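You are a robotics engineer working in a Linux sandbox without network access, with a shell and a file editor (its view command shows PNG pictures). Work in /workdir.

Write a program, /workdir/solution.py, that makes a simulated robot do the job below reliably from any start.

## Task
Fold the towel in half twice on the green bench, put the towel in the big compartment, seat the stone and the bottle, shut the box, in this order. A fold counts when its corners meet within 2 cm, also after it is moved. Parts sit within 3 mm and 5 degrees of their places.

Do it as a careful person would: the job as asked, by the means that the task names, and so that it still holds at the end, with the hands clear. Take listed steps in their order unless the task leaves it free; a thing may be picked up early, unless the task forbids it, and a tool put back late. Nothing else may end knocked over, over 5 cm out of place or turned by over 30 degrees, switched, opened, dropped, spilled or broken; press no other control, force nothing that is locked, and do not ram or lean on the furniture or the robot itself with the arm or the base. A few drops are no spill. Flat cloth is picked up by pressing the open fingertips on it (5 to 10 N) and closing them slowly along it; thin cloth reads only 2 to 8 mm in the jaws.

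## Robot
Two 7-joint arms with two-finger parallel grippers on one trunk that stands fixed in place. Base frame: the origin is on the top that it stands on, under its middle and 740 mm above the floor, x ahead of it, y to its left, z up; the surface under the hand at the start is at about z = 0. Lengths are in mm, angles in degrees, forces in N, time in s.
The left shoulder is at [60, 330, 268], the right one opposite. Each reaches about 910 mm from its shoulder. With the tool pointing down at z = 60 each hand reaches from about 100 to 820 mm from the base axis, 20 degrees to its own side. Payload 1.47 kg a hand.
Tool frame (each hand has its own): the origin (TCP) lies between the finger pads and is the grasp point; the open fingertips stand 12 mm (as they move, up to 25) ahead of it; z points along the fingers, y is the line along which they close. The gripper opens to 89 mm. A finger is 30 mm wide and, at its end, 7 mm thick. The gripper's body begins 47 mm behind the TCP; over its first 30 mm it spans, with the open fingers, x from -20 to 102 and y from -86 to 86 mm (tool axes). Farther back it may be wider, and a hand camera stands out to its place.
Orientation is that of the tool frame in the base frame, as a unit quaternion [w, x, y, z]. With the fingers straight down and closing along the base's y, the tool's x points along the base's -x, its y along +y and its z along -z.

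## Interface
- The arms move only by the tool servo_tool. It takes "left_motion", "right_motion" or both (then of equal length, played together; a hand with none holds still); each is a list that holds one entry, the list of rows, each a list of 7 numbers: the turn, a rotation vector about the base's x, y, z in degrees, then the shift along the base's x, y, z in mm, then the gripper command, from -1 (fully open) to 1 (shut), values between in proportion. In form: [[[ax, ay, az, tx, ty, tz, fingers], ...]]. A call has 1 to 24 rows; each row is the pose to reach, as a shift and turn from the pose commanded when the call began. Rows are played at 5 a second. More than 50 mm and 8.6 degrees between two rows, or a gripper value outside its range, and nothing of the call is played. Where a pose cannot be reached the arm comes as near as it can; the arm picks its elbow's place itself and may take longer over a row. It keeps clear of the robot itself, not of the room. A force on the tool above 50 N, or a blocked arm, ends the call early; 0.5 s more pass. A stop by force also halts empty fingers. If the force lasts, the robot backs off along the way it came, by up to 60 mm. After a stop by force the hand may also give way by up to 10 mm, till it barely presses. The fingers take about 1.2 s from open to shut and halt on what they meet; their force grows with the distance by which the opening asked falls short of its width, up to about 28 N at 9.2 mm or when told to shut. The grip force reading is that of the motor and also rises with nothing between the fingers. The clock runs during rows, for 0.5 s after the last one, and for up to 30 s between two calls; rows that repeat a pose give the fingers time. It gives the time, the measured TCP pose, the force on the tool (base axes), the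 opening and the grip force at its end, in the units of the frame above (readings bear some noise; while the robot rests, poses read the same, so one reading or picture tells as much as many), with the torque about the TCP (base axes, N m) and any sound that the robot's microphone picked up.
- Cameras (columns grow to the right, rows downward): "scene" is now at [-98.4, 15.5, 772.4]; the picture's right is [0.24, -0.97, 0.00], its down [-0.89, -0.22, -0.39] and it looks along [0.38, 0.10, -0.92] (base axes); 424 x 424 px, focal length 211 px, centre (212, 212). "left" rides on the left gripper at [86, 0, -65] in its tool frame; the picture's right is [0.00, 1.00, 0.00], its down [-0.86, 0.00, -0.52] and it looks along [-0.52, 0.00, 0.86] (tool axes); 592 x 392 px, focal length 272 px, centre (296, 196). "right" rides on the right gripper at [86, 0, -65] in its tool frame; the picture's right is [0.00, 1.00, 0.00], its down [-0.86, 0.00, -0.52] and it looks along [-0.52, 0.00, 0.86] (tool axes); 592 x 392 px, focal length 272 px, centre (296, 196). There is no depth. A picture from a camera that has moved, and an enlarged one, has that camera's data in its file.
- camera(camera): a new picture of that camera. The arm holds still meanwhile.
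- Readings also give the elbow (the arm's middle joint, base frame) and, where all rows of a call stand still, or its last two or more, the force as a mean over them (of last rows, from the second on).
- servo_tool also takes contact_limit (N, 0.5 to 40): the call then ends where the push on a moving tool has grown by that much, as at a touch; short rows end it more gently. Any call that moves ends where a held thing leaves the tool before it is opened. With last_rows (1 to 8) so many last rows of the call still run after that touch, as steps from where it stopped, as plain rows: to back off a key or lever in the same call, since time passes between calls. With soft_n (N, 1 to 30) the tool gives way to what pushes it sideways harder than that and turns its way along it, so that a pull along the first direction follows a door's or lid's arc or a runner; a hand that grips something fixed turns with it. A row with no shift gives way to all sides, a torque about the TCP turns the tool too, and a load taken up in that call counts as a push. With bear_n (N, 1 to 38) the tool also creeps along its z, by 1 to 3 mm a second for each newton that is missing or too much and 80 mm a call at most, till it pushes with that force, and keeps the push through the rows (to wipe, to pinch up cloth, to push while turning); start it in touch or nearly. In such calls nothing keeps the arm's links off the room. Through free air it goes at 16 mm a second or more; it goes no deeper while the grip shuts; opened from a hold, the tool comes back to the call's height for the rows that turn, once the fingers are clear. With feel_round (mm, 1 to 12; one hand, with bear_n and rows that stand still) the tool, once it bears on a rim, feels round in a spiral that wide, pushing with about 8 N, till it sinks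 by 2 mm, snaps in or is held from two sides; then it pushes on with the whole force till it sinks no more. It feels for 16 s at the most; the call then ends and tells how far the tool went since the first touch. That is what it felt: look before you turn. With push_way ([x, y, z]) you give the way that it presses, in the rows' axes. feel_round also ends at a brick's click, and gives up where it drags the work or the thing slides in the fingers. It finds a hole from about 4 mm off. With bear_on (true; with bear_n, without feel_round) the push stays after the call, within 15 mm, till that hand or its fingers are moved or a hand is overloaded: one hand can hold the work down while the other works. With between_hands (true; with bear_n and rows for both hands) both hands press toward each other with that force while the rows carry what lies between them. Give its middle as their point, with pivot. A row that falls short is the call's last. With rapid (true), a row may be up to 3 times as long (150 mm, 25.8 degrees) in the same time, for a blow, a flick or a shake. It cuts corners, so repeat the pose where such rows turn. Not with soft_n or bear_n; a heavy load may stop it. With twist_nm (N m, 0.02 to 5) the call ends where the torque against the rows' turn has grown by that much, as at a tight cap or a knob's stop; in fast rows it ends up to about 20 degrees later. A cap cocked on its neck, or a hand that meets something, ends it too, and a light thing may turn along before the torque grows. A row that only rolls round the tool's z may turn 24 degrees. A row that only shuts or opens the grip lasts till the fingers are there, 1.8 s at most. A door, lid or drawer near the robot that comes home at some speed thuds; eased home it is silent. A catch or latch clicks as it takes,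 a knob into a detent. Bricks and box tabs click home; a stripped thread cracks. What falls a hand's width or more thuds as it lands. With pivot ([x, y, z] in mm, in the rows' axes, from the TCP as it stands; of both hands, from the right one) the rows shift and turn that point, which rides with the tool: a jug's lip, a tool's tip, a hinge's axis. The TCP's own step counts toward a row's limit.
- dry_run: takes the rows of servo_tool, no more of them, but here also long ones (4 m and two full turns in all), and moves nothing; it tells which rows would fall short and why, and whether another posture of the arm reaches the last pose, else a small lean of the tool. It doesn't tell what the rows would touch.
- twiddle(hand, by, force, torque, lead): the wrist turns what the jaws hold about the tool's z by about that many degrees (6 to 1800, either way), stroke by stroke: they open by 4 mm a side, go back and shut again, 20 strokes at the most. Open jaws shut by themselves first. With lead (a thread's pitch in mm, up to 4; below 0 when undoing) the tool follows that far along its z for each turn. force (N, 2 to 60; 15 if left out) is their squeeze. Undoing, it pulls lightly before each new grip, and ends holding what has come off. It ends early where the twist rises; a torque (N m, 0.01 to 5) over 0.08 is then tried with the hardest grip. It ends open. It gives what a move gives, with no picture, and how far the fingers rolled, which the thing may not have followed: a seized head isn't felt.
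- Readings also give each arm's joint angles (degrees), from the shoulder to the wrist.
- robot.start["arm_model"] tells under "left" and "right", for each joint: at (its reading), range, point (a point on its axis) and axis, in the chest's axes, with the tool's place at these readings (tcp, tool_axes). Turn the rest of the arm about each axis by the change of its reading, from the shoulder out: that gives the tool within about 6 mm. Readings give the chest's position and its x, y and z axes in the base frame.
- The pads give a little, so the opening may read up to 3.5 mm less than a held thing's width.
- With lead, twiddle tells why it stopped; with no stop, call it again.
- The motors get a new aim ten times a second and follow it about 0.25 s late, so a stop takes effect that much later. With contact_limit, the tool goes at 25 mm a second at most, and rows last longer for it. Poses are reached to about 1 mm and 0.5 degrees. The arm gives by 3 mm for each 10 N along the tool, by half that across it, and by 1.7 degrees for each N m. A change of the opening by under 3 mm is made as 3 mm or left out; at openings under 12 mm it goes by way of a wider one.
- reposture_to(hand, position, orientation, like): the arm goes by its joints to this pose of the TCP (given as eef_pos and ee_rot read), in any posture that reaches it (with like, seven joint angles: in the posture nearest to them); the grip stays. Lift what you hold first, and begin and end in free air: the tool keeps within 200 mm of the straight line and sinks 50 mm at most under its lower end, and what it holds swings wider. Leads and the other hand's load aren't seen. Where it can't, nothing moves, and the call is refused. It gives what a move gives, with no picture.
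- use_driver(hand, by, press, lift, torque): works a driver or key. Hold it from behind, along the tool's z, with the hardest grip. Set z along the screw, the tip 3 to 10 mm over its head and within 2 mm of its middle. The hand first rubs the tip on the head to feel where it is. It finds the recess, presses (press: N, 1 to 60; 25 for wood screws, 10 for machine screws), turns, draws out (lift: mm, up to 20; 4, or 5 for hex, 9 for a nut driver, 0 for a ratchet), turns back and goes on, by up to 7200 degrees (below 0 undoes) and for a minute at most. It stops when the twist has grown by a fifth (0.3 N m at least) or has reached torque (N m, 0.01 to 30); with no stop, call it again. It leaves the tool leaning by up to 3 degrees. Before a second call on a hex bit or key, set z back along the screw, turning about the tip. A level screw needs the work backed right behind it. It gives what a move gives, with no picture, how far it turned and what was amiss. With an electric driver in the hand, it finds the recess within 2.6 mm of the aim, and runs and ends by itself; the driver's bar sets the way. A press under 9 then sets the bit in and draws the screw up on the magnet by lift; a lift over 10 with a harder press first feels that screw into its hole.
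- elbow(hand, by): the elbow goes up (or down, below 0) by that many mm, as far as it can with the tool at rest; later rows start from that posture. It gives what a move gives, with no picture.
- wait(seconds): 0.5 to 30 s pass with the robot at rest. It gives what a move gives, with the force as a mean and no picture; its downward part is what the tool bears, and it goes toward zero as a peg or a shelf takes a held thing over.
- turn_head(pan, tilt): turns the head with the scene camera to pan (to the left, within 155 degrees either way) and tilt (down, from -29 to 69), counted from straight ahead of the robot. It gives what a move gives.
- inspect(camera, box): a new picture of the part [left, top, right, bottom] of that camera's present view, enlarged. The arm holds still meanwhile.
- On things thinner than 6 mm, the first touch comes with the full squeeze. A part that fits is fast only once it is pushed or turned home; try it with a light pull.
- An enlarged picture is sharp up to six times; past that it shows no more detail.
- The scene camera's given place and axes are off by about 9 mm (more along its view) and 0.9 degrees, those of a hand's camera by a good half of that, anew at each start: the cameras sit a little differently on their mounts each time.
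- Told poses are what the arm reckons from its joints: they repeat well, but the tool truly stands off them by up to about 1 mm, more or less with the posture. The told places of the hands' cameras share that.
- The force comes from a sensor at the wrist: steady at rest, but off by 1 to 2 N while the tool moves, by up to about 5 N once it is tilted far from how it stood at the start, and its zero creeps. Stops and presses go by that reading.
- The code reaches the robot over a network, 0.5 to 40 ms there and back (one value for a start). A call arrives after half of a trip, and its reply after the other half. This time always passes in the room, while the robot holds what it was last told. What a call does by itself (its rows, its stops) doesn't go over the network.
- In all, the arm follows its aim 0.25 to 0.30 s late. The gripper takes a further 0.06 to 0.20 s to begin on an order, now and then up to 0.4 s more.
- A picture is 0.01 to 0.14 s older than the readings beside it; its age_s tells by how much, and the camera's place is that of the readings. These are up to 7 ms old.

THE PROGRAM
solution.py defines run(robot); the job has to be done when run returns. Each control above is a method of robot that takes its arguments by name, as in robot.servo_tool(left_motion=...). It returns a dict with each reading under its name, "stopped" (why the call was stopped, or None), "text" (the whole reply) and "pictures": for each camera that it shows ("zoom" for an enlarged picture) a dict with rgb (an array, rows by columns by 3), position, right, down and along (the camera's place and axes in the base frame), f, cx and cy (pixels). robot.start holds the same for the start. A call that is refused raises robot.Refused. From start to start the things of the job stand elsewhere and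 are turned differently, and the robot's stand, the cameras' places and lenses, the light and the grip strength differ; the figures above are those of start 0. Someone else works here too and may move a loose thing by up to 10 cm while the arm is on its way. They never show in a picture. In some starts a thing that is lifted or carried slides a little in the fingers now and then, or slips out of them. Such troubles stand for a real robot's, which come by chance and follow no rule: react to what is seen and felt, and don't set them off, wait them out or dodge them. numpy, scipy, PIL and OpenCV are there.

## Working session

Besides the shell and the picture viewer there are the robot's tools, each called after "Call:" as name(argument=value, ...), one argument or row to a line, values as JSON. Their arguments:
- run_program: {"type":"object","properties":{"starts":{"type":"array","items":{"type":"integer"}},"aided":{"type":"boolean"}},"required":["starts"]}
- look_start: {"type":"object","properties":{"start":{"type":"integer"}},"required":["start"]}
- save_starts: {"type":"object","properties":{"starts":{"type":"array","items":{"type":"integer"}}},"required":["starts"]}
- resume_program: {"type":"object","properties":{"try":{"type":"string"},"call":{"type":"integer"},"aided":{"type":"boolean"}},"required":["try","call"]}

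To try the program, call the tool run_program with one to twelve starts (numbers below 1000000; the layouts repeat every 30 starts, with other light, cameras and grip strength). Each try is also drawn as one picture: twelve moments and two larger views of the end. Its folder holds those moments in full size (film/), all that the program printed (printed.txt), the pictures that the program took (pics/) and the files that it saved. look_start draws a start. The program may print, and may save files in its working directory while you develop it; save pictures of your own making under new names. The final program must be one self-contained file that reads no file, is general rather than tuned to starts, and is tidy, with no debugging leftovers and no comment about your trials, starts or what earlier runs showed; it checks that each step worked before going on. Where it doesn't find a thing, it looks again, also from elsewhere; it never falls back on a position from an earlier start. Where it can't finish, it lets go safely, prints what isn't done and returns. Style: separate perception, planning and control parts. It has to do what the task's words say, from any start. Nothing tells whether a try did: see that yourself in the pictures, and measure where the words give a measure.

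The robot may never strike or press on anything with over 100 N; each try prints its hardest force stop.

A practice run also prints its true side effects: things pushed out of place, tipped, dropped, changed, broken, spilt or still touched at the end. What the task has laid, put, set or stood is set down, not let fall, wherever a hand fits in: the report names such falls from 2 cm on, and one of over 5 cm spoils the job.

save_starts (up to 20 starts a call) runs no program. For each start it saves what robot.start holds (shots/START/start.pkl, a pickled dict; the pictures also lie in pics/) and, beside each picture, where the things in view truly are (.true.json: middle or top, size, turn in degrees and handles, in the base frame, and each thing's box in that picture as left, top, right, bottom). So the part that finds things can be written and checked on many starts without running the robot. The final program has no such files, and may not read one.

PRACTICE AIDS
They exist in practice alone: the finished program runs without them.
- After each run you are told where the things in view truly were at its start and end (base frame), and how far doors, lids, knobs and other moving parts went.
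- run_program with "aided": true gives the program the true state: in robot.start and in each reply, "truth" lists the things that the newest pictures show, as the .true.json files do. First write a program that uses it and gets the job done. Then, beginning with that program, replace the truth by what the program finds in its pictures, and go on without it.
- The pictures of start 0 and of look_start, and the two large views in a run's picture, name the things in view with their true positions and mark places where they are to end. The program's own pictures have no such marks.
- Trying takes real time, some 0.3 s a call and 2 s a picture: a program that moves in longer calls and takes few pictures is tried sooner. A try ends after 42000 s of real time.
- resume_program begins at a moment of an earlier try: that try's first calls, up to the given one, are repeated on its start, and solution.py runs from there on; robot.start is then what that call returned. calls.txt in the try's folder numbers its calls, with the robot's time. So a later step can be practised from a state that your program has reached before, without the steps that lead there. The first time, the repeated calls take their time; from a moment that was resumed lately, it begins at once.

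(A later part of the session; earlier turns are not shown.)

```bash
cd /workdir && ls && ls src dev && wc -l src/* && cat dev/b.sh dev/build.py
```

```text
dev
pics
runs
shots
solution.py
src
src_v1
src_v2
src_v3
src_v4
src_v5
src_v6
src_v7
src_v8
start0
dev:
__pycache__
air.py
air0.py
all.py
b.sh
bite.py
bite2.py
build.py
calib.py
calib2.py
calib3.py
calib4.py
cat.py
chk.py
cloth.py
colors.py
course9.pkl
cs.py
cu.py
data
e1.py
e10.py
e11.py
e12.py
e2.py
e20.py
e21.py
e22.py
e23.py
e24.py
e3.py
e30.py
e31.py
e32.py
e33.py
e34.py
e35.py
e36.py
e37.py
e38.py
e39.py
e4.py
e40.py
e41.py
e42.py
e43.py
e44.py
e45.py
e46.py
e47.py
e48.py
e49.py
e5.py
e50.py
e51.py
e52.py
e53.py
e54.py
e55.py
e6.py
e7.py
e75.py
e76.py
e8.py
e9.py
ed.py
edge1.py
fake.py
feas.py
fl.py
fs.py
heap.py
hk.py
hooks.py
iklog.pkl
iktest.py
kn.py
last.sh
lg.sh
lib.py
logs.sh
m.png
m1.png
m2.png
maps.png
maps.py
maps2.py
mont.py
nop.py
off.py
p1.py
p2.py
pl1.py
queue.json
res.py
rigid.py
sc1.py
seen.py
sh.py
show.py
side.py
space.py
st1.py
st2.py
st3.py
stow.py
survey.py
survey0.png
survey1.png
sv.py
t1.py
t10.py
t11.py
t2.py
t3.py
t4.py
t5.py
t6.py
t9.py
tail.py
towels.png
tr0.py
tr1.py
tr2.py
tr3.py
truth.py
tw0.py
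tw1.py
tw2.py
var.py
views.py
vs.py
x1.py
x2.py
xl2.py
xlib.py
zv.py
zz.py

src:
a_head.py
b_view.py
c_edges.py
d_towel.py
e_arm.py
f_route.py
g_parts.py
g_strokes.py
h_control.py
i_parts.py
i_unfurl.py
j_folder.py
k_job.py
   251 src/a_head.py
   105 src/b_view.py
   285 src/c_edges.py
   200 src/d_towel.py
   142 src/e_arm.py
    99 src/f_route.py
   142 src/g_parts.py
   635 src/g_strokes.py
   404 src/h_control.py
   191 src/i_parts.py
   123 src/i_unfurl.py
   400 src/j_folder.py
    34 src/k_job.py
  3011 total
python3 dev/build.py dev/tail.py dev/hooks.py "$@"
import glob,sys
src=''.join(open(f).read() for f in sorted(glob.glob('/workdir/src/[a-z]_*.py')))
open('/workdir/dev/lib.py','w').write(src)
if len(sys.argv)>1:
    extra='' if sys.argv[1]=='final' else ''.join('\n\n'+open(f).read() for f in sys.argv[1:])
    open('/workdir/solution.py','w').write(src+extra)
```

```bash
cd /workdir && cat src/g_strokes.py
```

```text
# ======================================================================================
# Planning: handling the towel
#
# Every step with the towel is a stroke. A pinch takes it up by a hem near a corner. In the
# air the other hand takes that corner by its faces, and the first one runs down the hem to
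# the next corner. Held so, the towel is halved at a station on the bench. The second fold,
# the flip, bites one end and lays it on the other, and the stow bites all four layers there
# and takes them to the box. A spread draws the towel out when no corner lies free or a fold
# is spoilt; a shift slides it under pressed fingertips. The frame of a bite faces the way the
# jaws close, into the cloth. The twice folded towel is a stack; its frame lies at its four tips
# and faces the second fold. A jaw's state is its frame, then its height and its tilt.
# ======================================================================================

BITE_DEPTH, CORNER_ROOM, STACK_BITE = 15.0, 70.0, (25.0, 65.0)
PINCH_ROOM, PINCH_INSET, FLAP_LENGTH, CORNER_DEPTH = 50.0, 3.0, 30.0, 20.0
HALF_SIDE, HOLDER_GRIP = TOWEL_SIDE / 2, (16.0, 19.5)
SIGHTING = 4  # the point on the way of a halving from which the hands look at the corners on the bench
BERTH = {"stone": 50.0, "bottle": 80.0, "lid": 12.0}
TILTS = (0.0, 20.0, -20.0, 40.0, -40.0)
HOLDER_LEAN, RUNNER_LEAN, BANK, FLAP_SLANT = 50.0, 10.0, 40.0, 23.0


@dataclass(frozen=True)
class Jaw:
    """A hand at the towel with its camera to the left (side 1) or right (-1), and its wrist leaning to the other side.

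    Its height is that of the lower corner of its fingertips.
    """
    hand: str
    side: int
    lean: float = 0.0

    def pose(self, state, opening=3.0):
        upright = tool_axes(state[..., 2] - 90 * self.side, 0.0, self.side * state[..., 4])
        axes, raised = upright @ turn(1, self.lean), 15 * np.sin(np.radians(self.lean))
        return Pose(at_height(state[..., :2], state[..., 3]) - raised * upright[..., 2] - tip_length(opening) * axes[..., 2], axes)


@dataclass(frozen=True)
class Rub:
    """How the fingertips go from a `first` to a `last` opening while they press on the cloth.

    The jaw goes ahead by the part `drift` of that change, and its rear finger stands lower by `heel`.
    `trim` is a tilt that makes up for how the hand is off level.
    """
    first: float
    last: float
    drift: float
    heel: float
    force: float
    trim: float = 0.0

    @property
    def openings(self):
        return np.r_[[self.first] * 3, np.linspace(self.first, self.last, 11), self.last]

    def state(self, frames, opening, height=4.0):
        tilt = self.trim + np.degrees(np.arctan2(self.heel, max(opening + 7, 15)))
        return np.array([(*frame, height, tilt) for frame in placed(frames, self.drift * abs(opening - self.first))])


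BITES = {"spread": Rub(42.0, 0.0, 0.2, 1.2, 8.0), "pinch": Rub(42.0, 0.0, 0.2, 0.3, 8.0),
         "flip": Rub(55.0, 0.0, 0.6, 2.0, 8.0), "stow": Rub(70.0, 0.0, 0.55, 4.0, 8.0), "shift": Rub(88.0, 88.0, 0.0, 0.0, 8.0)}
WIPES = {"flip": Rub(14.0, 88.0, 0.5, 5.0, 7.0), "stow": Rub(14.0, 80.0, -0.5, -5.0, 6.0)}
PAT = Rub(0.0, 0.0, 0.0, -3.2, 3.0)


@dataclass(frozen=True)
class Stroke:
    """`kind` is "pinch", "halve", "flip", "stow", "spread" or "shift".

    The jaws hold at `offsets` to the left of the station, or for a pinch to the left of the hem.
    """
    kind: str
    offsets: tuple
    width: float
    length: float = TOWEL_SIDE

    @property
    def side(self):
        return 1 if sum(self.offsets) >= 0 else -1

    @property
    def way(self):
        """(along, height) of the jaws at the station, and for a flip their tilt."""
        if self.kind == "spread":
            return (self.length, 400.0), (self.length - 215.0, 115.0), (0.0, 7.0)
        if self.kind == "halve":
            return (-60.0, 380.0), (-60.0, 298.0), (75.0, 245.0), (225.0, 115.0), (160.0, 120.0), (100.0, 98.0), (45.0, 45.0), (15.0, 8.0)
        if self.kind == "flip":
            angles = np.linspace(0, np.pi, 21)
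            return tuple(zip(34 + (self.length - 69) * (1 - np.cos(angles)) / 2, 8 + 4 * angles + 100 * np.sin(angles) ** 1.4,
                             np.interp(angles, (1.25, 2.35), (0.0, -35.0))))
        return (185.0, 215.0), (180.0, 150.0), (132.0, 108.0), (85.0, 72.0), (51.0, 36.0), (40.0, 14.0)

    @property
    def lifts(self):
        """(along, aside, height) by which a bite is lifted for the towel to hang."""
        if self.kind == "pinch":
            return (20.0, 30.0 * self.side, 130.0), (50.0, 70.0 * self.side, 250.0), (60.0, 80.0 * self.side, 400.0)
        return ((60.0, 0.0, 55.0), (115.0, 0.0, 95.0), (115.0, 0.0, 215.0)) if self.kind == "stow" else ((20.0, 0.0, 160.0), (45.0, 0.0, 300.0))

    @property
    def release(self):
        """How wide the jaws open to let go, and how far they go back and up meanwhile."""
        return {"flip": (50.0, 8.0, 50.0), "stow": (56.0, 28.0, 70.0), "halve": (14.0, 0.0, 0.0)}.get(self.kind, (58.0, 29.0, 0.0))

    @property
    def sheet(self):
        """The part of the bench that the cloth sweeps, in the station's frame."""
        first, last = (-25.0, self.length - 10) if self.kind == "spread" else (-25.0, 185.0)
        return Rect(np.array([(first + last) / 2, 0.0]), 0.0, (last - first, self.width))

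    @property
    def stances(self):
        return [(Jaw(hand, side),) for hand in HANDS for side in (1, -1)]

    def frames(self, stations, along):
        return [placed(stations, along, offset) for offset in self.offsets]

    def state(self, station, along, height, tilt=0.0):
        return np.array([(*frame, height, tilt) for frame in self.frames(station, along)])

    def middle(self, station):
        """Where the middle of the towel comes to lie."""
        if self.kind == "flip":
            return placed(station, 0.75 * self.length, *self.offsets)[:2]
        return placed(station, self.sheet.centre[0], np.mean(self.offsets))[:2]

    def tips(self, station):
        """Frames at which the towel's free corners come to lie, facing into the cloth."""
        if self.kind == "spread":
            return [placed(station, self.length + 30, 0.0, 180.0)]
        if self.kind == "halve":
            return [placed(station, 0.0, end * HALF_SIDE, -45 * end) for end in (1, -1)]
        return [placed(station, self.length, 0.0, 135 * self.side) if self.kind == "flip" else placed(station, 0.0, 0.0, 45 * self.side)]

    def next_holds(self, frames):
        """The holds that the towel may offer once this stroke has laid it at these stations."""
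        if self.kind == "halve":
            return [flipping_hold(placed(frames, 0.0, end * HALF_SIDE, -90 * end), end) for end in (1, -1)]
        if self.kind == "flip":
            return [stowing_hold(*self.tips(frames), -self.side)]
        return pinching_holds(placed(frames, self.length - 30, 0.0, 180.0))


@dataclass
class Hold:
    """The frames of the bites for a stroke, a cost for how little it promises and, for a flip, its station."""
    stroke: Stroke
    bites: list
    cost: float = 0.0
    station: np.ndarray = None

    def moved(self, origin, goals):
        return replace(self, bites=[moved(bite, origin, goals) for bite in self.bites],
                       station=None if self.station is None else moved(self.station, origin, goals))


HALVE, SPREAD = Stroke("halve", (126.0, -126.0), TOWEL_SIDE), Stroke("spread", (0.0,), HALF_SIDE, 325.0)
SHIFT = Stroke("shift", (0.0,), TOWEL_SIDE)


@dataclass
class Meeting:
    """The hands in the air: the `holder` takes a corner and holds it at `top`, the `runner` runs down the hem.

    The runner offers the corner with the pinched hem on top, so that it stands out from the fingertips as a flap,
    and banked, so that the rest of the hem falls clear of it. The flap is on the far side if `flap` is 1, else
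    on the robot's; `roll` is the turn of the wrist that brings the hem on top, `swing` that of both hands about the vertical.
    """
    top: np.ndarray
    runner: str
    flap: int
    roll: float
    swing: float

    @classmethod
    def after(cls, pinch, jaw, top, swing):
        return cls(np.array(top), jaw.hand, -pinch.side * SIDES[jaw.hand], -180.0 * (pinch.side == jaw.side), swing)

    @property
    def holder(self):
        return other(self.runner)

    def pose(self, hand, out, down, lean, roll=0.0, swing=0.0):
        """A hand with its fingertips out to its own side and down from the top, and its wrist leaning to that side."""
        bearing = 90 * SIDES[hand] + swing
        axes = tool_axes(bearing, lean) @ turn(2, SIDES[hand] * roll)
        return Pose(self.top + at_height(out * direction(bearing), -down) - tip_length(3.0) * axes[:, 2], axes)

    def offering(self, out, lean=85.0):
        return self.pose(self.runner, out, 20.0, lean, self.roll + self.flap * BANK, self.swing)

    def taking(self, away):
        """The holder with its pads on the corner of the flap, or `away` from it."""
        axes = self.offering(0.0).axes @ turn(2, self.roll) @ turn(0, 180 + SIDES[self.runner] * self.flap * FLAP_SLANT)
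        return Pose(self.top - 20 * UP - (FLAP_LENGTH - CORNER_DEPTH + away + tip_length(3.0)) * axes[:, 2], axes)

    def holding(self, swing=0.0):
        """The holder with the hem towards the runner. The cloth curls to the flap's side, which `swing` makes up for."""
        return self.pose(self.holder, 0.0, 0.0, 20.0, swing=-self.flap * SIDES[self.runner] * swing)

    def running(self, out, down):
        return self.pose(self.runner, out, down, np.interp(down, (25.0, 90.0), (90.0, 80.0)))

    def margin(self, room):
        poses = {self.runner: (self.offering(0.0, 25.0), self.offering(0.0), self.offering(90.0), self.running(130.0, 30.0), self.running(70.0, 260.0)),
                 self.holder: (self.taking(90.0), self.taking(0.0), self.holding())}
        postures = {hand: np.array([upright_posture(hand, pose) for pose in poses[hand]]) for hand in HANDS}
        return np.min([(room_gap(hand, joints, room.walls), 3 * joint_slack(joints), reach_slack(joints)) for hand in HANDS for joints in postures[hand]])

    def hangs(self):
        """The stances, states and postures in which the hands can hold the hem level once they have both of its corners."""
        for hands, facing in ((HANDS, 0.0), (HANDS[::-1], 180.0)):
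            stance = tuple(Jaw(hand, side, HOLDER_LEAN if hand == self.holder else RUNNER_LEAN) for hand, side in zip(hands, (-1, 1)))
            state = HALVE.state(np.r_[self.top[:2], facing], 0.0, 400.0)
            starts = {self.holder: self.holding(), self.runner: self.running(30.0, 270.0)}
            joints = {jaw.hand: follow(jaw.hand, upright_posture(jaw.hand, starts[jaw.hand]), straight(starts[jaw.hand], jaw.pose(own)))[-1]
                      for jaw, own in zip(stance, state)}
            if min(map(joint_slack, joints.values())) > 8:
                yield stance, state, joints


def pinching_holds(tip, spread=90.0):
    """The holds on the two hems of a corner. The frame `tip` faces between them; `spread` is the angle that they make."""
    return [Hold(Stroke("pinch", (way * PINCH_INSET,), 0.0), [placed(placed(tip, 0.0, 0.0, -way * spread / 2), PINCH_ROOM, way * PINCH_INSET)])
            for way in (1, -1)]


def flipping_hold(station, side, length=TOWEL_SIDE):
    """`station` faces from one pair of tips of the halved towel to the other, with the cloth on its left (side 1) or right."""
    offset = side * HALF_SIDE / 2
    return Hold(Stroke("flip", (offset,), HALF_SIDE, length), [placed(station, BITE_DEPTH, offset)], station=station)


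def stowing_hold(tips, side):
    """`tips` faces from the four tips along the diagonal of a stack that has its cloth on the left (side 1) or right."""
    depth, offset = STACK_BITE[0], side * STACK_BITE[1]
    return Hold(Stroke("stow", (offset,), HALF_SIDE), [placed(placed(tips, 0.0, 0.0, -45 * side), depth, offset)])


def stack_at(bite, stroke):
    return placed(bite, -STACK_BITE[0], -stroke.offsets[0])


def plucking_holds(towel, cost=0.0):
    """Holds on the top layer alone, by which the towel falls open however it is folded."""
    points = [point for point in towel.prism.lattice(36) if towel.depth_inside(point) > 25] or [towel.prism.centre]
    return [Hold(SPREAD, [np.r_[point, facing]], cost) for point in points for facing in range(0, 360, 45)]


def unfolding_holds(towel):
    """The holds that take a rumpled towel up by a corner, or else lay a corner free. A stroke costs about 40."""
    def bite(index):
        return placed(np.r_[towel.at(index), towel.inward(index)], BITE_DEPTH)

    def hem(index):
        """How likely the outline is an edge of the cloth's own there."""
        return towel.thinness(bite(index)) * (0.3 + 0.7 * towel.free.take(index, mode="wrap"))

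    holds = [Hold(SPREAD, [bite(index)], 130 - 25 * hem(index)) for index in range(0, len(towel.outline), 30)]
    holds += plucking_holds(towel, 160.0)
    for corner in towel.corners:
        tip = np.sqrt(corner.merit) * towel.thinness(placed(corner.frame, 26.0))
        for hold in pinching_holds(corner.frame, corner.spread):
            way = hold.stroke.side
            flat = hem(corner.index + 35 * way) * np.sqrt(hem(corner.index + 60 * way)) * min(towel.smooth_run(corner.index, way) / 75, 1.0)
            holds.append(replace(hold, cost=170 * (1 - np.sqrt(tip * flat))))
            holds.append(Hold(SPREAD, [bite(corner.index + int(way * CORNER_ROOM))], 130 - 15 * (tip + hem(corner.index + int(way * CORNER_ROOM)))))
    return holds


def folded_holds(towel, stroke, station):
    """The next holds on a towel that a stroke has folded at a station; none if its outline is not that of the fold."""
    middle = np.r_[towel.prism.centre, station[2] + wrap(towel.prism.yaw - station[2], 90.0)]
    size = np.ptp(np.percentile(towel.seen_from(middle), (8, 92), axis=0), axis=0)
    excess = size - (HALF_SIDE, stroke.width)
    note("folded?", excess, towel.area / size.prod())
    if (excess > 22).any() or (excess < -22).any() or not 0.9 < towel.area / size.prod() < 1.06:
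        return []
    if stroke.kind == "flip":
        return [stowing_hold(towel.square_corner(placed(middle, size[0] / 2, -stroke.side * size[1] / 2, 135 * stroke.side)), -stroke.side)]
    tips = {end: towel.square_corner(placed(middle, -size[0] / 2, end * size[1] / 2, -45 * end))[:2] for end in (1, -1)}
    holds = [flipping_hold(np.r_[tips[end], heading(tips[-end] - tips[end])], end, norm(tips[1] - tips[-1])) for end in tips]
    return [replace(hold, bites=[placed(bite, np.median(towel.edge(bite, (-15, 15))[:, 0]) + BITE_DEPTH) for bite in hold.bites]) for hold in holds]


def arm_margin(hand, joints, room, opening):
    """How far a working arm is from its limits and from the room."""
    tool = arm_chain(hand, joints)[2]
    prisms = [prism for prism in (*room.prisms.values(), *FEET[:2], *FEET[4:]) if (tool.point[..., 2] < prism.height + 100).any()]
< truncated lines 295-413 >
...) * direction(-slope) for depth, _ in grips]
        states.append(np.array([(*placed(station, along, side * (HALF_SIDE - inset)), height, own[4])
                                for (along, height), (_, inset), side, own in zip(keys, grips, (1, -1), planned)]))
    return states


def compartment_of(box):
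    return replace(COMPARTMENT, centre=box.pose.outward(at_height(COMPARTMENT.centre, 0.0))[:2], yaw=box.yaw)


class StrokePlanner:
    """Finds for a hold the hands and the station from which the later strokes can be made too."""

    SHIFTING, IN_THE_WAY = 16.0, {"stone": 5.0, "bottle": 5.0, "lid": 8.0}

    def __init__(self, room, box):
        room = room.without("towel", *SEATS)
        self.box, self.compartment, self.room = box.prism, compartment_of(box), room.with_open_box()
        self.grid = Grid(room.bench.centre, np.ptp(room.bench.corners(), axis=0) / 2 + 60, 8.0)
        self.clearance = room.clearance(self.grid.points)
        self.frames, self.stations, self.meetings = {}, {}, {}

    def _meeting(self, pinch, jaw):
        """Where the hands meet after a pinch: with room for the arms, and over a clear part of the bench."""
        if (pinch, jaw) not in self.meetings:
            meetings = [Meeting.after(pinch, jaw, (x, y, 480.0), swing)
                        for x, y, swing in itertools.product((350, 385, 420), range(-120, 121, 60), (0.0, 14.0, -14.0))]
            self.meetings[pinch, jaw] = min(meetings, key=lambda meeting: tightness(meeting.margin(self.room) / 1.5)
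                                            - min(self.room.clearance(meeting.top[:2]), 120) / 60)
        return self.meetings[pinch, jaw]

    @staticmethod
    def _sheets(stroke, frames):
        return np.stack([placed(frames, *point)[..., :2] for point in stroke.sheet.lattice(50)], -2)

    def _free_frames(self, stroke):
        """The stations at which the cloth has room, how much, and the cost of the strokes that would follow."""
        if stroke.kind == "stow":
            middles = np.array([(*self.compartment.centre, self.compartment.yaw + turned) for turned in range(0, 360, 90)])
            return placed(middles, -64.0, -68.0 * stroke.side), np.full(4, 99.0), np.zeros(4)
        frames = np.array(list(itertools.product(range(0, 680, 22), range(-506, 507, 22), range(0, 360, 15))), float)
        middles = placed(frames, stroke.sheet.centre[0])[:, :2]
        frames = frames[np.max([norm(middles - SHOULDER[hand][:2]) for hand in HANDS], axis=0) < 760]
        margins = self.grid.read(self.clearance, self._sheets(stroke, frames), -99.0).min(1)
        free = np.flatnonzero(margins > 0)
        free = free[np.linspace(0, len(free) - 1, min(len(free), 2500)).astype(int)]
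        onward = np.array([self._costs(hold) for hold in stroke.next_holds(frames[free])])
        onward = np.minimum(onward - onward.min(initial=999.0), 2 * self.SHIFTING)
        return frames[free], margins[free], onward.min(0)

    def _workable(self, stroke, stance):
        """The stations at which a stance can make a stroke, their costs and the hands' difference in winding."""
        if stroke not in self.frames:
            self.frames[stroke] = self._free_frames(stroke)
        if (stroke, stance) not in self.stations:
            (frames, margins, onward), first = self.frames[stroke], None
            for key in ((stroke.way[-1][0] - stroke.release[1], 45.0), *stroke.way[::-1]):
                _, margin, winding = self._poise_at(stroke, stance, frames, key)
                first = winding if first is None else first
                keep = (margin > 0) & (winding == first).all(0)
                frames, margins, onward, first = frames[keep], np.minimum(margins, margin)[keep], onward[keep], first[:, keep]
            if stroke.kind == "stow" and len(frames):
                onward = self._passing(stance, [(placed(frames, 12.0, aside * stroke.side), height, -12.0, 3.0) for aside, height in ((4, 12), (-25, 85))])
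            self.stations[stroke, stance] = frames, tightness(margins) + onward, first[0] - first[-1]
        return self.stations[stroke, stance]

    def _poise_at(self, stroke, stance, frames, key):
        along, height = key
        tilts, opening = (TILTS, 3.0) if height > 50 else ({"spread": TILTS[:3], "halve": (20.0, 5.0), "stow": (0.0,)}[stroke.kind], 30.0)
        if stroke is HALVE and key == HALVE.way[SIGHTING]:
            tilts = TILTS[::2]
        return poise(stance, stroke.frames(frames, along), height, tilts, self.room, opening)

    def _passing(self, stance, keys):
        """What it costs a hand to pass one (frames, height, tilt, opening) after another."""
        _, margins, turns = zip(*(poise(stance, [frames], height, [tilt], self.room, opening) for frames, height, tilt, opening in keys))
        return tightness(np.min(margins, axis=0) * (np.ptp(turns, axis=0)[0] == 0))

    def _taking(self, hold, stance):
        """For holds with arrays of frames: the jaws' first states, and what it costs a stance to make the stroke."""
        stroke = hold.stroke
        bitten, margin, winding = poise(stance, hold.bites, 0.0, TILTS[:1], self.room, BITES[stroke.kind].first + 6)
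        if stroke.kind == "flip":
            keys = [(BITE_DEPTH, 0.0, 0.0, 60.0), (stroke.length - 25, 0.0, 0.0, 70.0)] + [(*key, 30.0) for key in stroke.way[10::5]]
            return [bitten], self._passing(stance, [(placed(hold.station, along, *stroke.offsets), *rest) for along, *rest in keys])
        states = [bitten]
        for *place, height in stroke.lifts:
            lifted, good = bitten.copy(), margin > 0
            lifted[:, good], high, high_winding = poise(stance, [placed(hold.bites[0][good], *place)], height, TILTS, self.room)
            margin[good] = np.where((high_winding == winding[:, good]).all(0), np.minimum(margin[good], high), 0.0)
            states.append(lifted)
        laying = 0.0 if stroke.kind == "pinch" else self._workable(stroke, stance)[1].min(initial=np.inf)
        feeling = self._passing(stance, [(placed(stack_at(hold.bites[0], stroke), -12.0), 0.0, -12.0, 3.0)]) / 2 if stroke.kind == "stow" else 0.0
        return states, tightness(margin) + laying + feeling

    def _costs(self, hold):
        """For holds with arrays of frames: the cost of the stroke in the best stance, and after a flip that of stowing."""
        costs = np.min([self._taking(hold, stance)[1] for stance in hold.stroke.stances], axis=0)
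        if hold.stroke.kind == "flip":
            costs += np.minimum(self._costs(*hold.stroke.next_holds(hold.station)), 3 * self.SHIFTING)
        return costs

    def onward(self, stroke, stance, carry, joints, loose, dread=1.0):
        """The best course for jaws that start from these postures and first pass the states `carry`, or None.

        `dread` weighs the cost of having loose things in the way.
        """
        frames, costs, twists = self._workable(stroke, stance)
        winding, sheets = windings(stance, carry[0], [joints[jaw.hand] for jaw in stance]), self._sheets(stroke, frames)
        costs = np.where(twists == winding[0] - winding[-1], costs + norm(frames[:, :2] - carry[0][0, :2]) / 150, np.inf)
        for name, prism in loose.items():
            costs += dread * self.IN_THE_WAY[name] * (prism.distance(sheets).min(-1, initial=999) < BERTH[name])
        for _ in range(12):
            if not np.isfinite(costs).any():
                break
            best = costs.argmin()
            keys = [self._poise_at(stroke, stance, frames[best:best + 1], key) for key in stroke.way]
            unwind = 360.0 * (keys[0][2][0, 0] - winding[0])
            lay = [states[:, 0] + [0, 0, unwind, 0, 0] for states, _, _ in keys]
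            middle = glide([carry[-1], lay[0]], 10.0)
            middle = middle[len(middle) // 2]
            middle[:, 3] = lay[0][:, 3]
            leaving = np.c_[placed(lay[-1], -stroke.release[1]), lay[-1][:, 3:] + [60.0, 0]]
            for pull in (0.0, 0.3, 0.6):
                via = middle + np.r_[pull * ((420.0, 0.0) - middle[:, :2].mean(0)), 0, 0, 0]
                if way_margin(stance, joints, [*carry, via, *lay, leaving], self.room) > 0:
                    return Course(stroke, stance, frames[best] + [0, 0, unwind], [*carry, via, lay[0]], lay[1:], costs[best])
            costs[(norm(frames[:, :2] - frames[best, :2]) < 40) & (np.abs(wrap(frames[:, 2] - frames[best, 2])) < 20)] = np.inf
        return None

    def halving(self, meeting, loose):
        """The best course on from a meeting of the hands, or None."""
        courses = [self.onward(HALVE, stance, [state], joints, loose) for stance, state, joints in meeting.hangs()]
        return min(filter(None, courses), key=lambda course: course.cost, default=None)

    def spreading(self, hand, top, loose):
        """A course that lays down a towel which hangs from a hand near `top`, or None."""
        stance = (Jaw(hand, SIDES[hand]),)
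        for facing, tilt in itertools.product((180.0, 135.0, 225.0), (20.0, 0.0, 40.0, -20.0)):
            state = np.array([[*top[:2], facing, 420.0, tilt]])
            joints = postures_at(stance, state)
            if arm_margin(hand, joints[hand], self.room, 3.0) > 0 and (course := self.onward(SPREAD, stance, [state], joints, loose, dread=20.0)):
                return course
        return None

    def _course(self, hold, stance, carry, loose):
        joints = postures_at(stance, carry[0])
        if hold.stroke.kind == "pinch":
            meeting = self._meeting(hold.stroke, *stance)
            sequel = way_margin(stance, joints, carry, self.room) > 0 and self.halving(meeting, loose)
            return sequel and Course(hold.stroke, stance, sequel.station, carry, [], sequel.cost, meeting, sequel)
        if hold.stroke.kind != "flip":
            return self.onward(hold.stroke, stance, carry, joints, loose)
        states = carry + [hold.stroke.state(hold.station, *key) for key in hold.stroke.way]
        if way_margin(stance, joints, states[::3] + states[-1:], self.room) > 0:
            return Course(hold.stroke, stance, hold.station, states[:17], states[17:], 0.0)
        return None

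    def _shifts(self, hold, towel):
        """Courses that slide the towel to where a hold can be taken with room to spare."""
        if towel.overlaps(self.box):
            return
        start = np.r_[towel.prism.centre, hold.bites[0][2]]
        steps = np.array(list(itertools.product(range(-360, 361, 30), range(-360, 361, 30), range(-180, 181, 18))), float)
        rim = at_height(towel.outline[::30], 0.0)
        first, midway, last = (-np.min([self.grid.read(self.clearance, moved(point, start, start + part * steps), -99.0) for point in rim], axis=0)
                               for part in (0.0, 0.5, 1.0))
        allowed = 30.0 if hold.stroke.kind in ("spread", "pinch") else -5.0
        keep = (midway < np.maximum(1.5 * allowed, first + 5)) & (last < allowed) & (norm(steps) > 40)
        steps, costs = steps[keep], (norm(steps[:, :2]) / 40 + np.abs(steps[:, 2]) / 12 + 0.2 * (midway.clip(0) + (last + 10).clip(0)))[keep]
        for slip in ((0, 0, 0), (18, 18, 12), (-18, -18, 12), (18, -18, -12), (-18, 18, -12)):
            costs = costs + self._costs(hold.moved(start, start + steps + slip)).clip(max=90.0 if any(slip) else np.inf) / 5
            keep = np.argsort(costs)[:min(np.isfinite(costs).sum(), 600)]
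            steps, costs = steps[keep], costs[keep]
        for stance, turned in itertools.product(SHIFT.stances, (0.0, 45.0, -45.0)) if len(steps) else ():
            totals = costs + abs(turned) / 10 + self._passing(stance, [(start + part * steps + [0, 0, turned], 0.0, 0.0, FULL_OPENING) for part in (0, 0.5, 1)])
            states = [np.r_[start + part * steps[totals.argmin()] + [0, 0, turned], 0.0, 0.0][None] for part in (0, 1)]
            if np.isfinite(totals.min()) and way_margin(stance, postures_at(stance, states[0]), states, self.room, FULL_OPENING) > 0:
                yield Course(SHIFT, stance, states[1][0, :3], states[:1], states[1:], hold.cost + totals.min())

    def courses(self, holds, towel, loose, shifts_made):
        """Courses for these holds or towards them, the most promising first. `loose` has the things that can be put aside."""
        options = []
        for stroke in {hold.stroke for hold in holds}:
            group = [hold for hold in holds if hold.stroke == stroke]
            joined = Hold(stroke, list(np.swapaxes([hold.bites for hold in group], 0, 1)), station=np.array([hold.station for hold in group]))
            takings = [self._taking(joined, stance) for stance in stroke.stances]
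            later = np.nan_to_num(self._costs(joined)) - np.nan_to_num(np.min([costs for _, costs in takings], axis=0))
            for stance, (carry, costs) in zip(stroke.stances, takings):
                options += [(group[index].cost + costs[index] + later[index], group[index], stance, [states[:, index] for states in carry])
                            for index in np.flatnonzero(np.isfinite(costs))]
        shifting = self.SHIFTING * (1 + shifts_made)
        options += [(hold.cost + shifting + 15, hold, None, None) for hold in sorted(holds, key=lambda hold: hold.cost)[:4]]
        while options:
            options.sort(key=lambda option: -option[0])
            cost, hold, stance, carry = options.pop()
            if hold is None:
                yield carry
            elif stance is None:
                options += [(course.cost + shifting, None, None, course) for course in self._shifts(hold, towel)]
            elif course := self._course(hold, stance, carry, loose):
                yield replace(course, cost=cost)


def plan_approach(course, room):
    """The posture just over the bite, or None if the arm cannot get there."""
    (jaw,), opening = course.stance, BITES[course.stroke.kind].first
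    joints, idle = upright_posture(jaw.hand, jaw.pose(course.carry[0][0] + [0, 0, 0, 85.0, 0])), resting_posture(other(jaw.hand))
    refused = any(arm == jaw.hand and np.abs(joints - posture).max() < 2 for arm, posture in room.refused)
    if refused or min(arm_margin(jaw.hand, joints, room, opening), pair_margin({jaw.hand: joints})) <= 0:
        return None
    route = find_route(jaw.hand, resting_posture(jaw.hand), joints, lambda trial: posture_gap(jaw.hand, trial, room, idle, opening), room)
    return joints if route else None


def plan_parking(thing, course, towel, room):
    """A carry that takes a thing out of a course's way, and as far as can be out of the reach that the hands share."""
    def cost_of(points):
        shared = np.max([norm(points - SHOULDER[hand][:2]) for hand in HANDS], axis=0).min(1)
        return 0.3 * (850 - shared).clip(0) + 3 * (BERTH[thing.name] + 25 - course.sweeps(towel, points).min(1)).clip(0)

    carries = (plan_carry(thing, goals, costs, room) for goals, costs in free_poses(thing, room, cost_of))
    return next((carry for carry in carries if carry), None)
```

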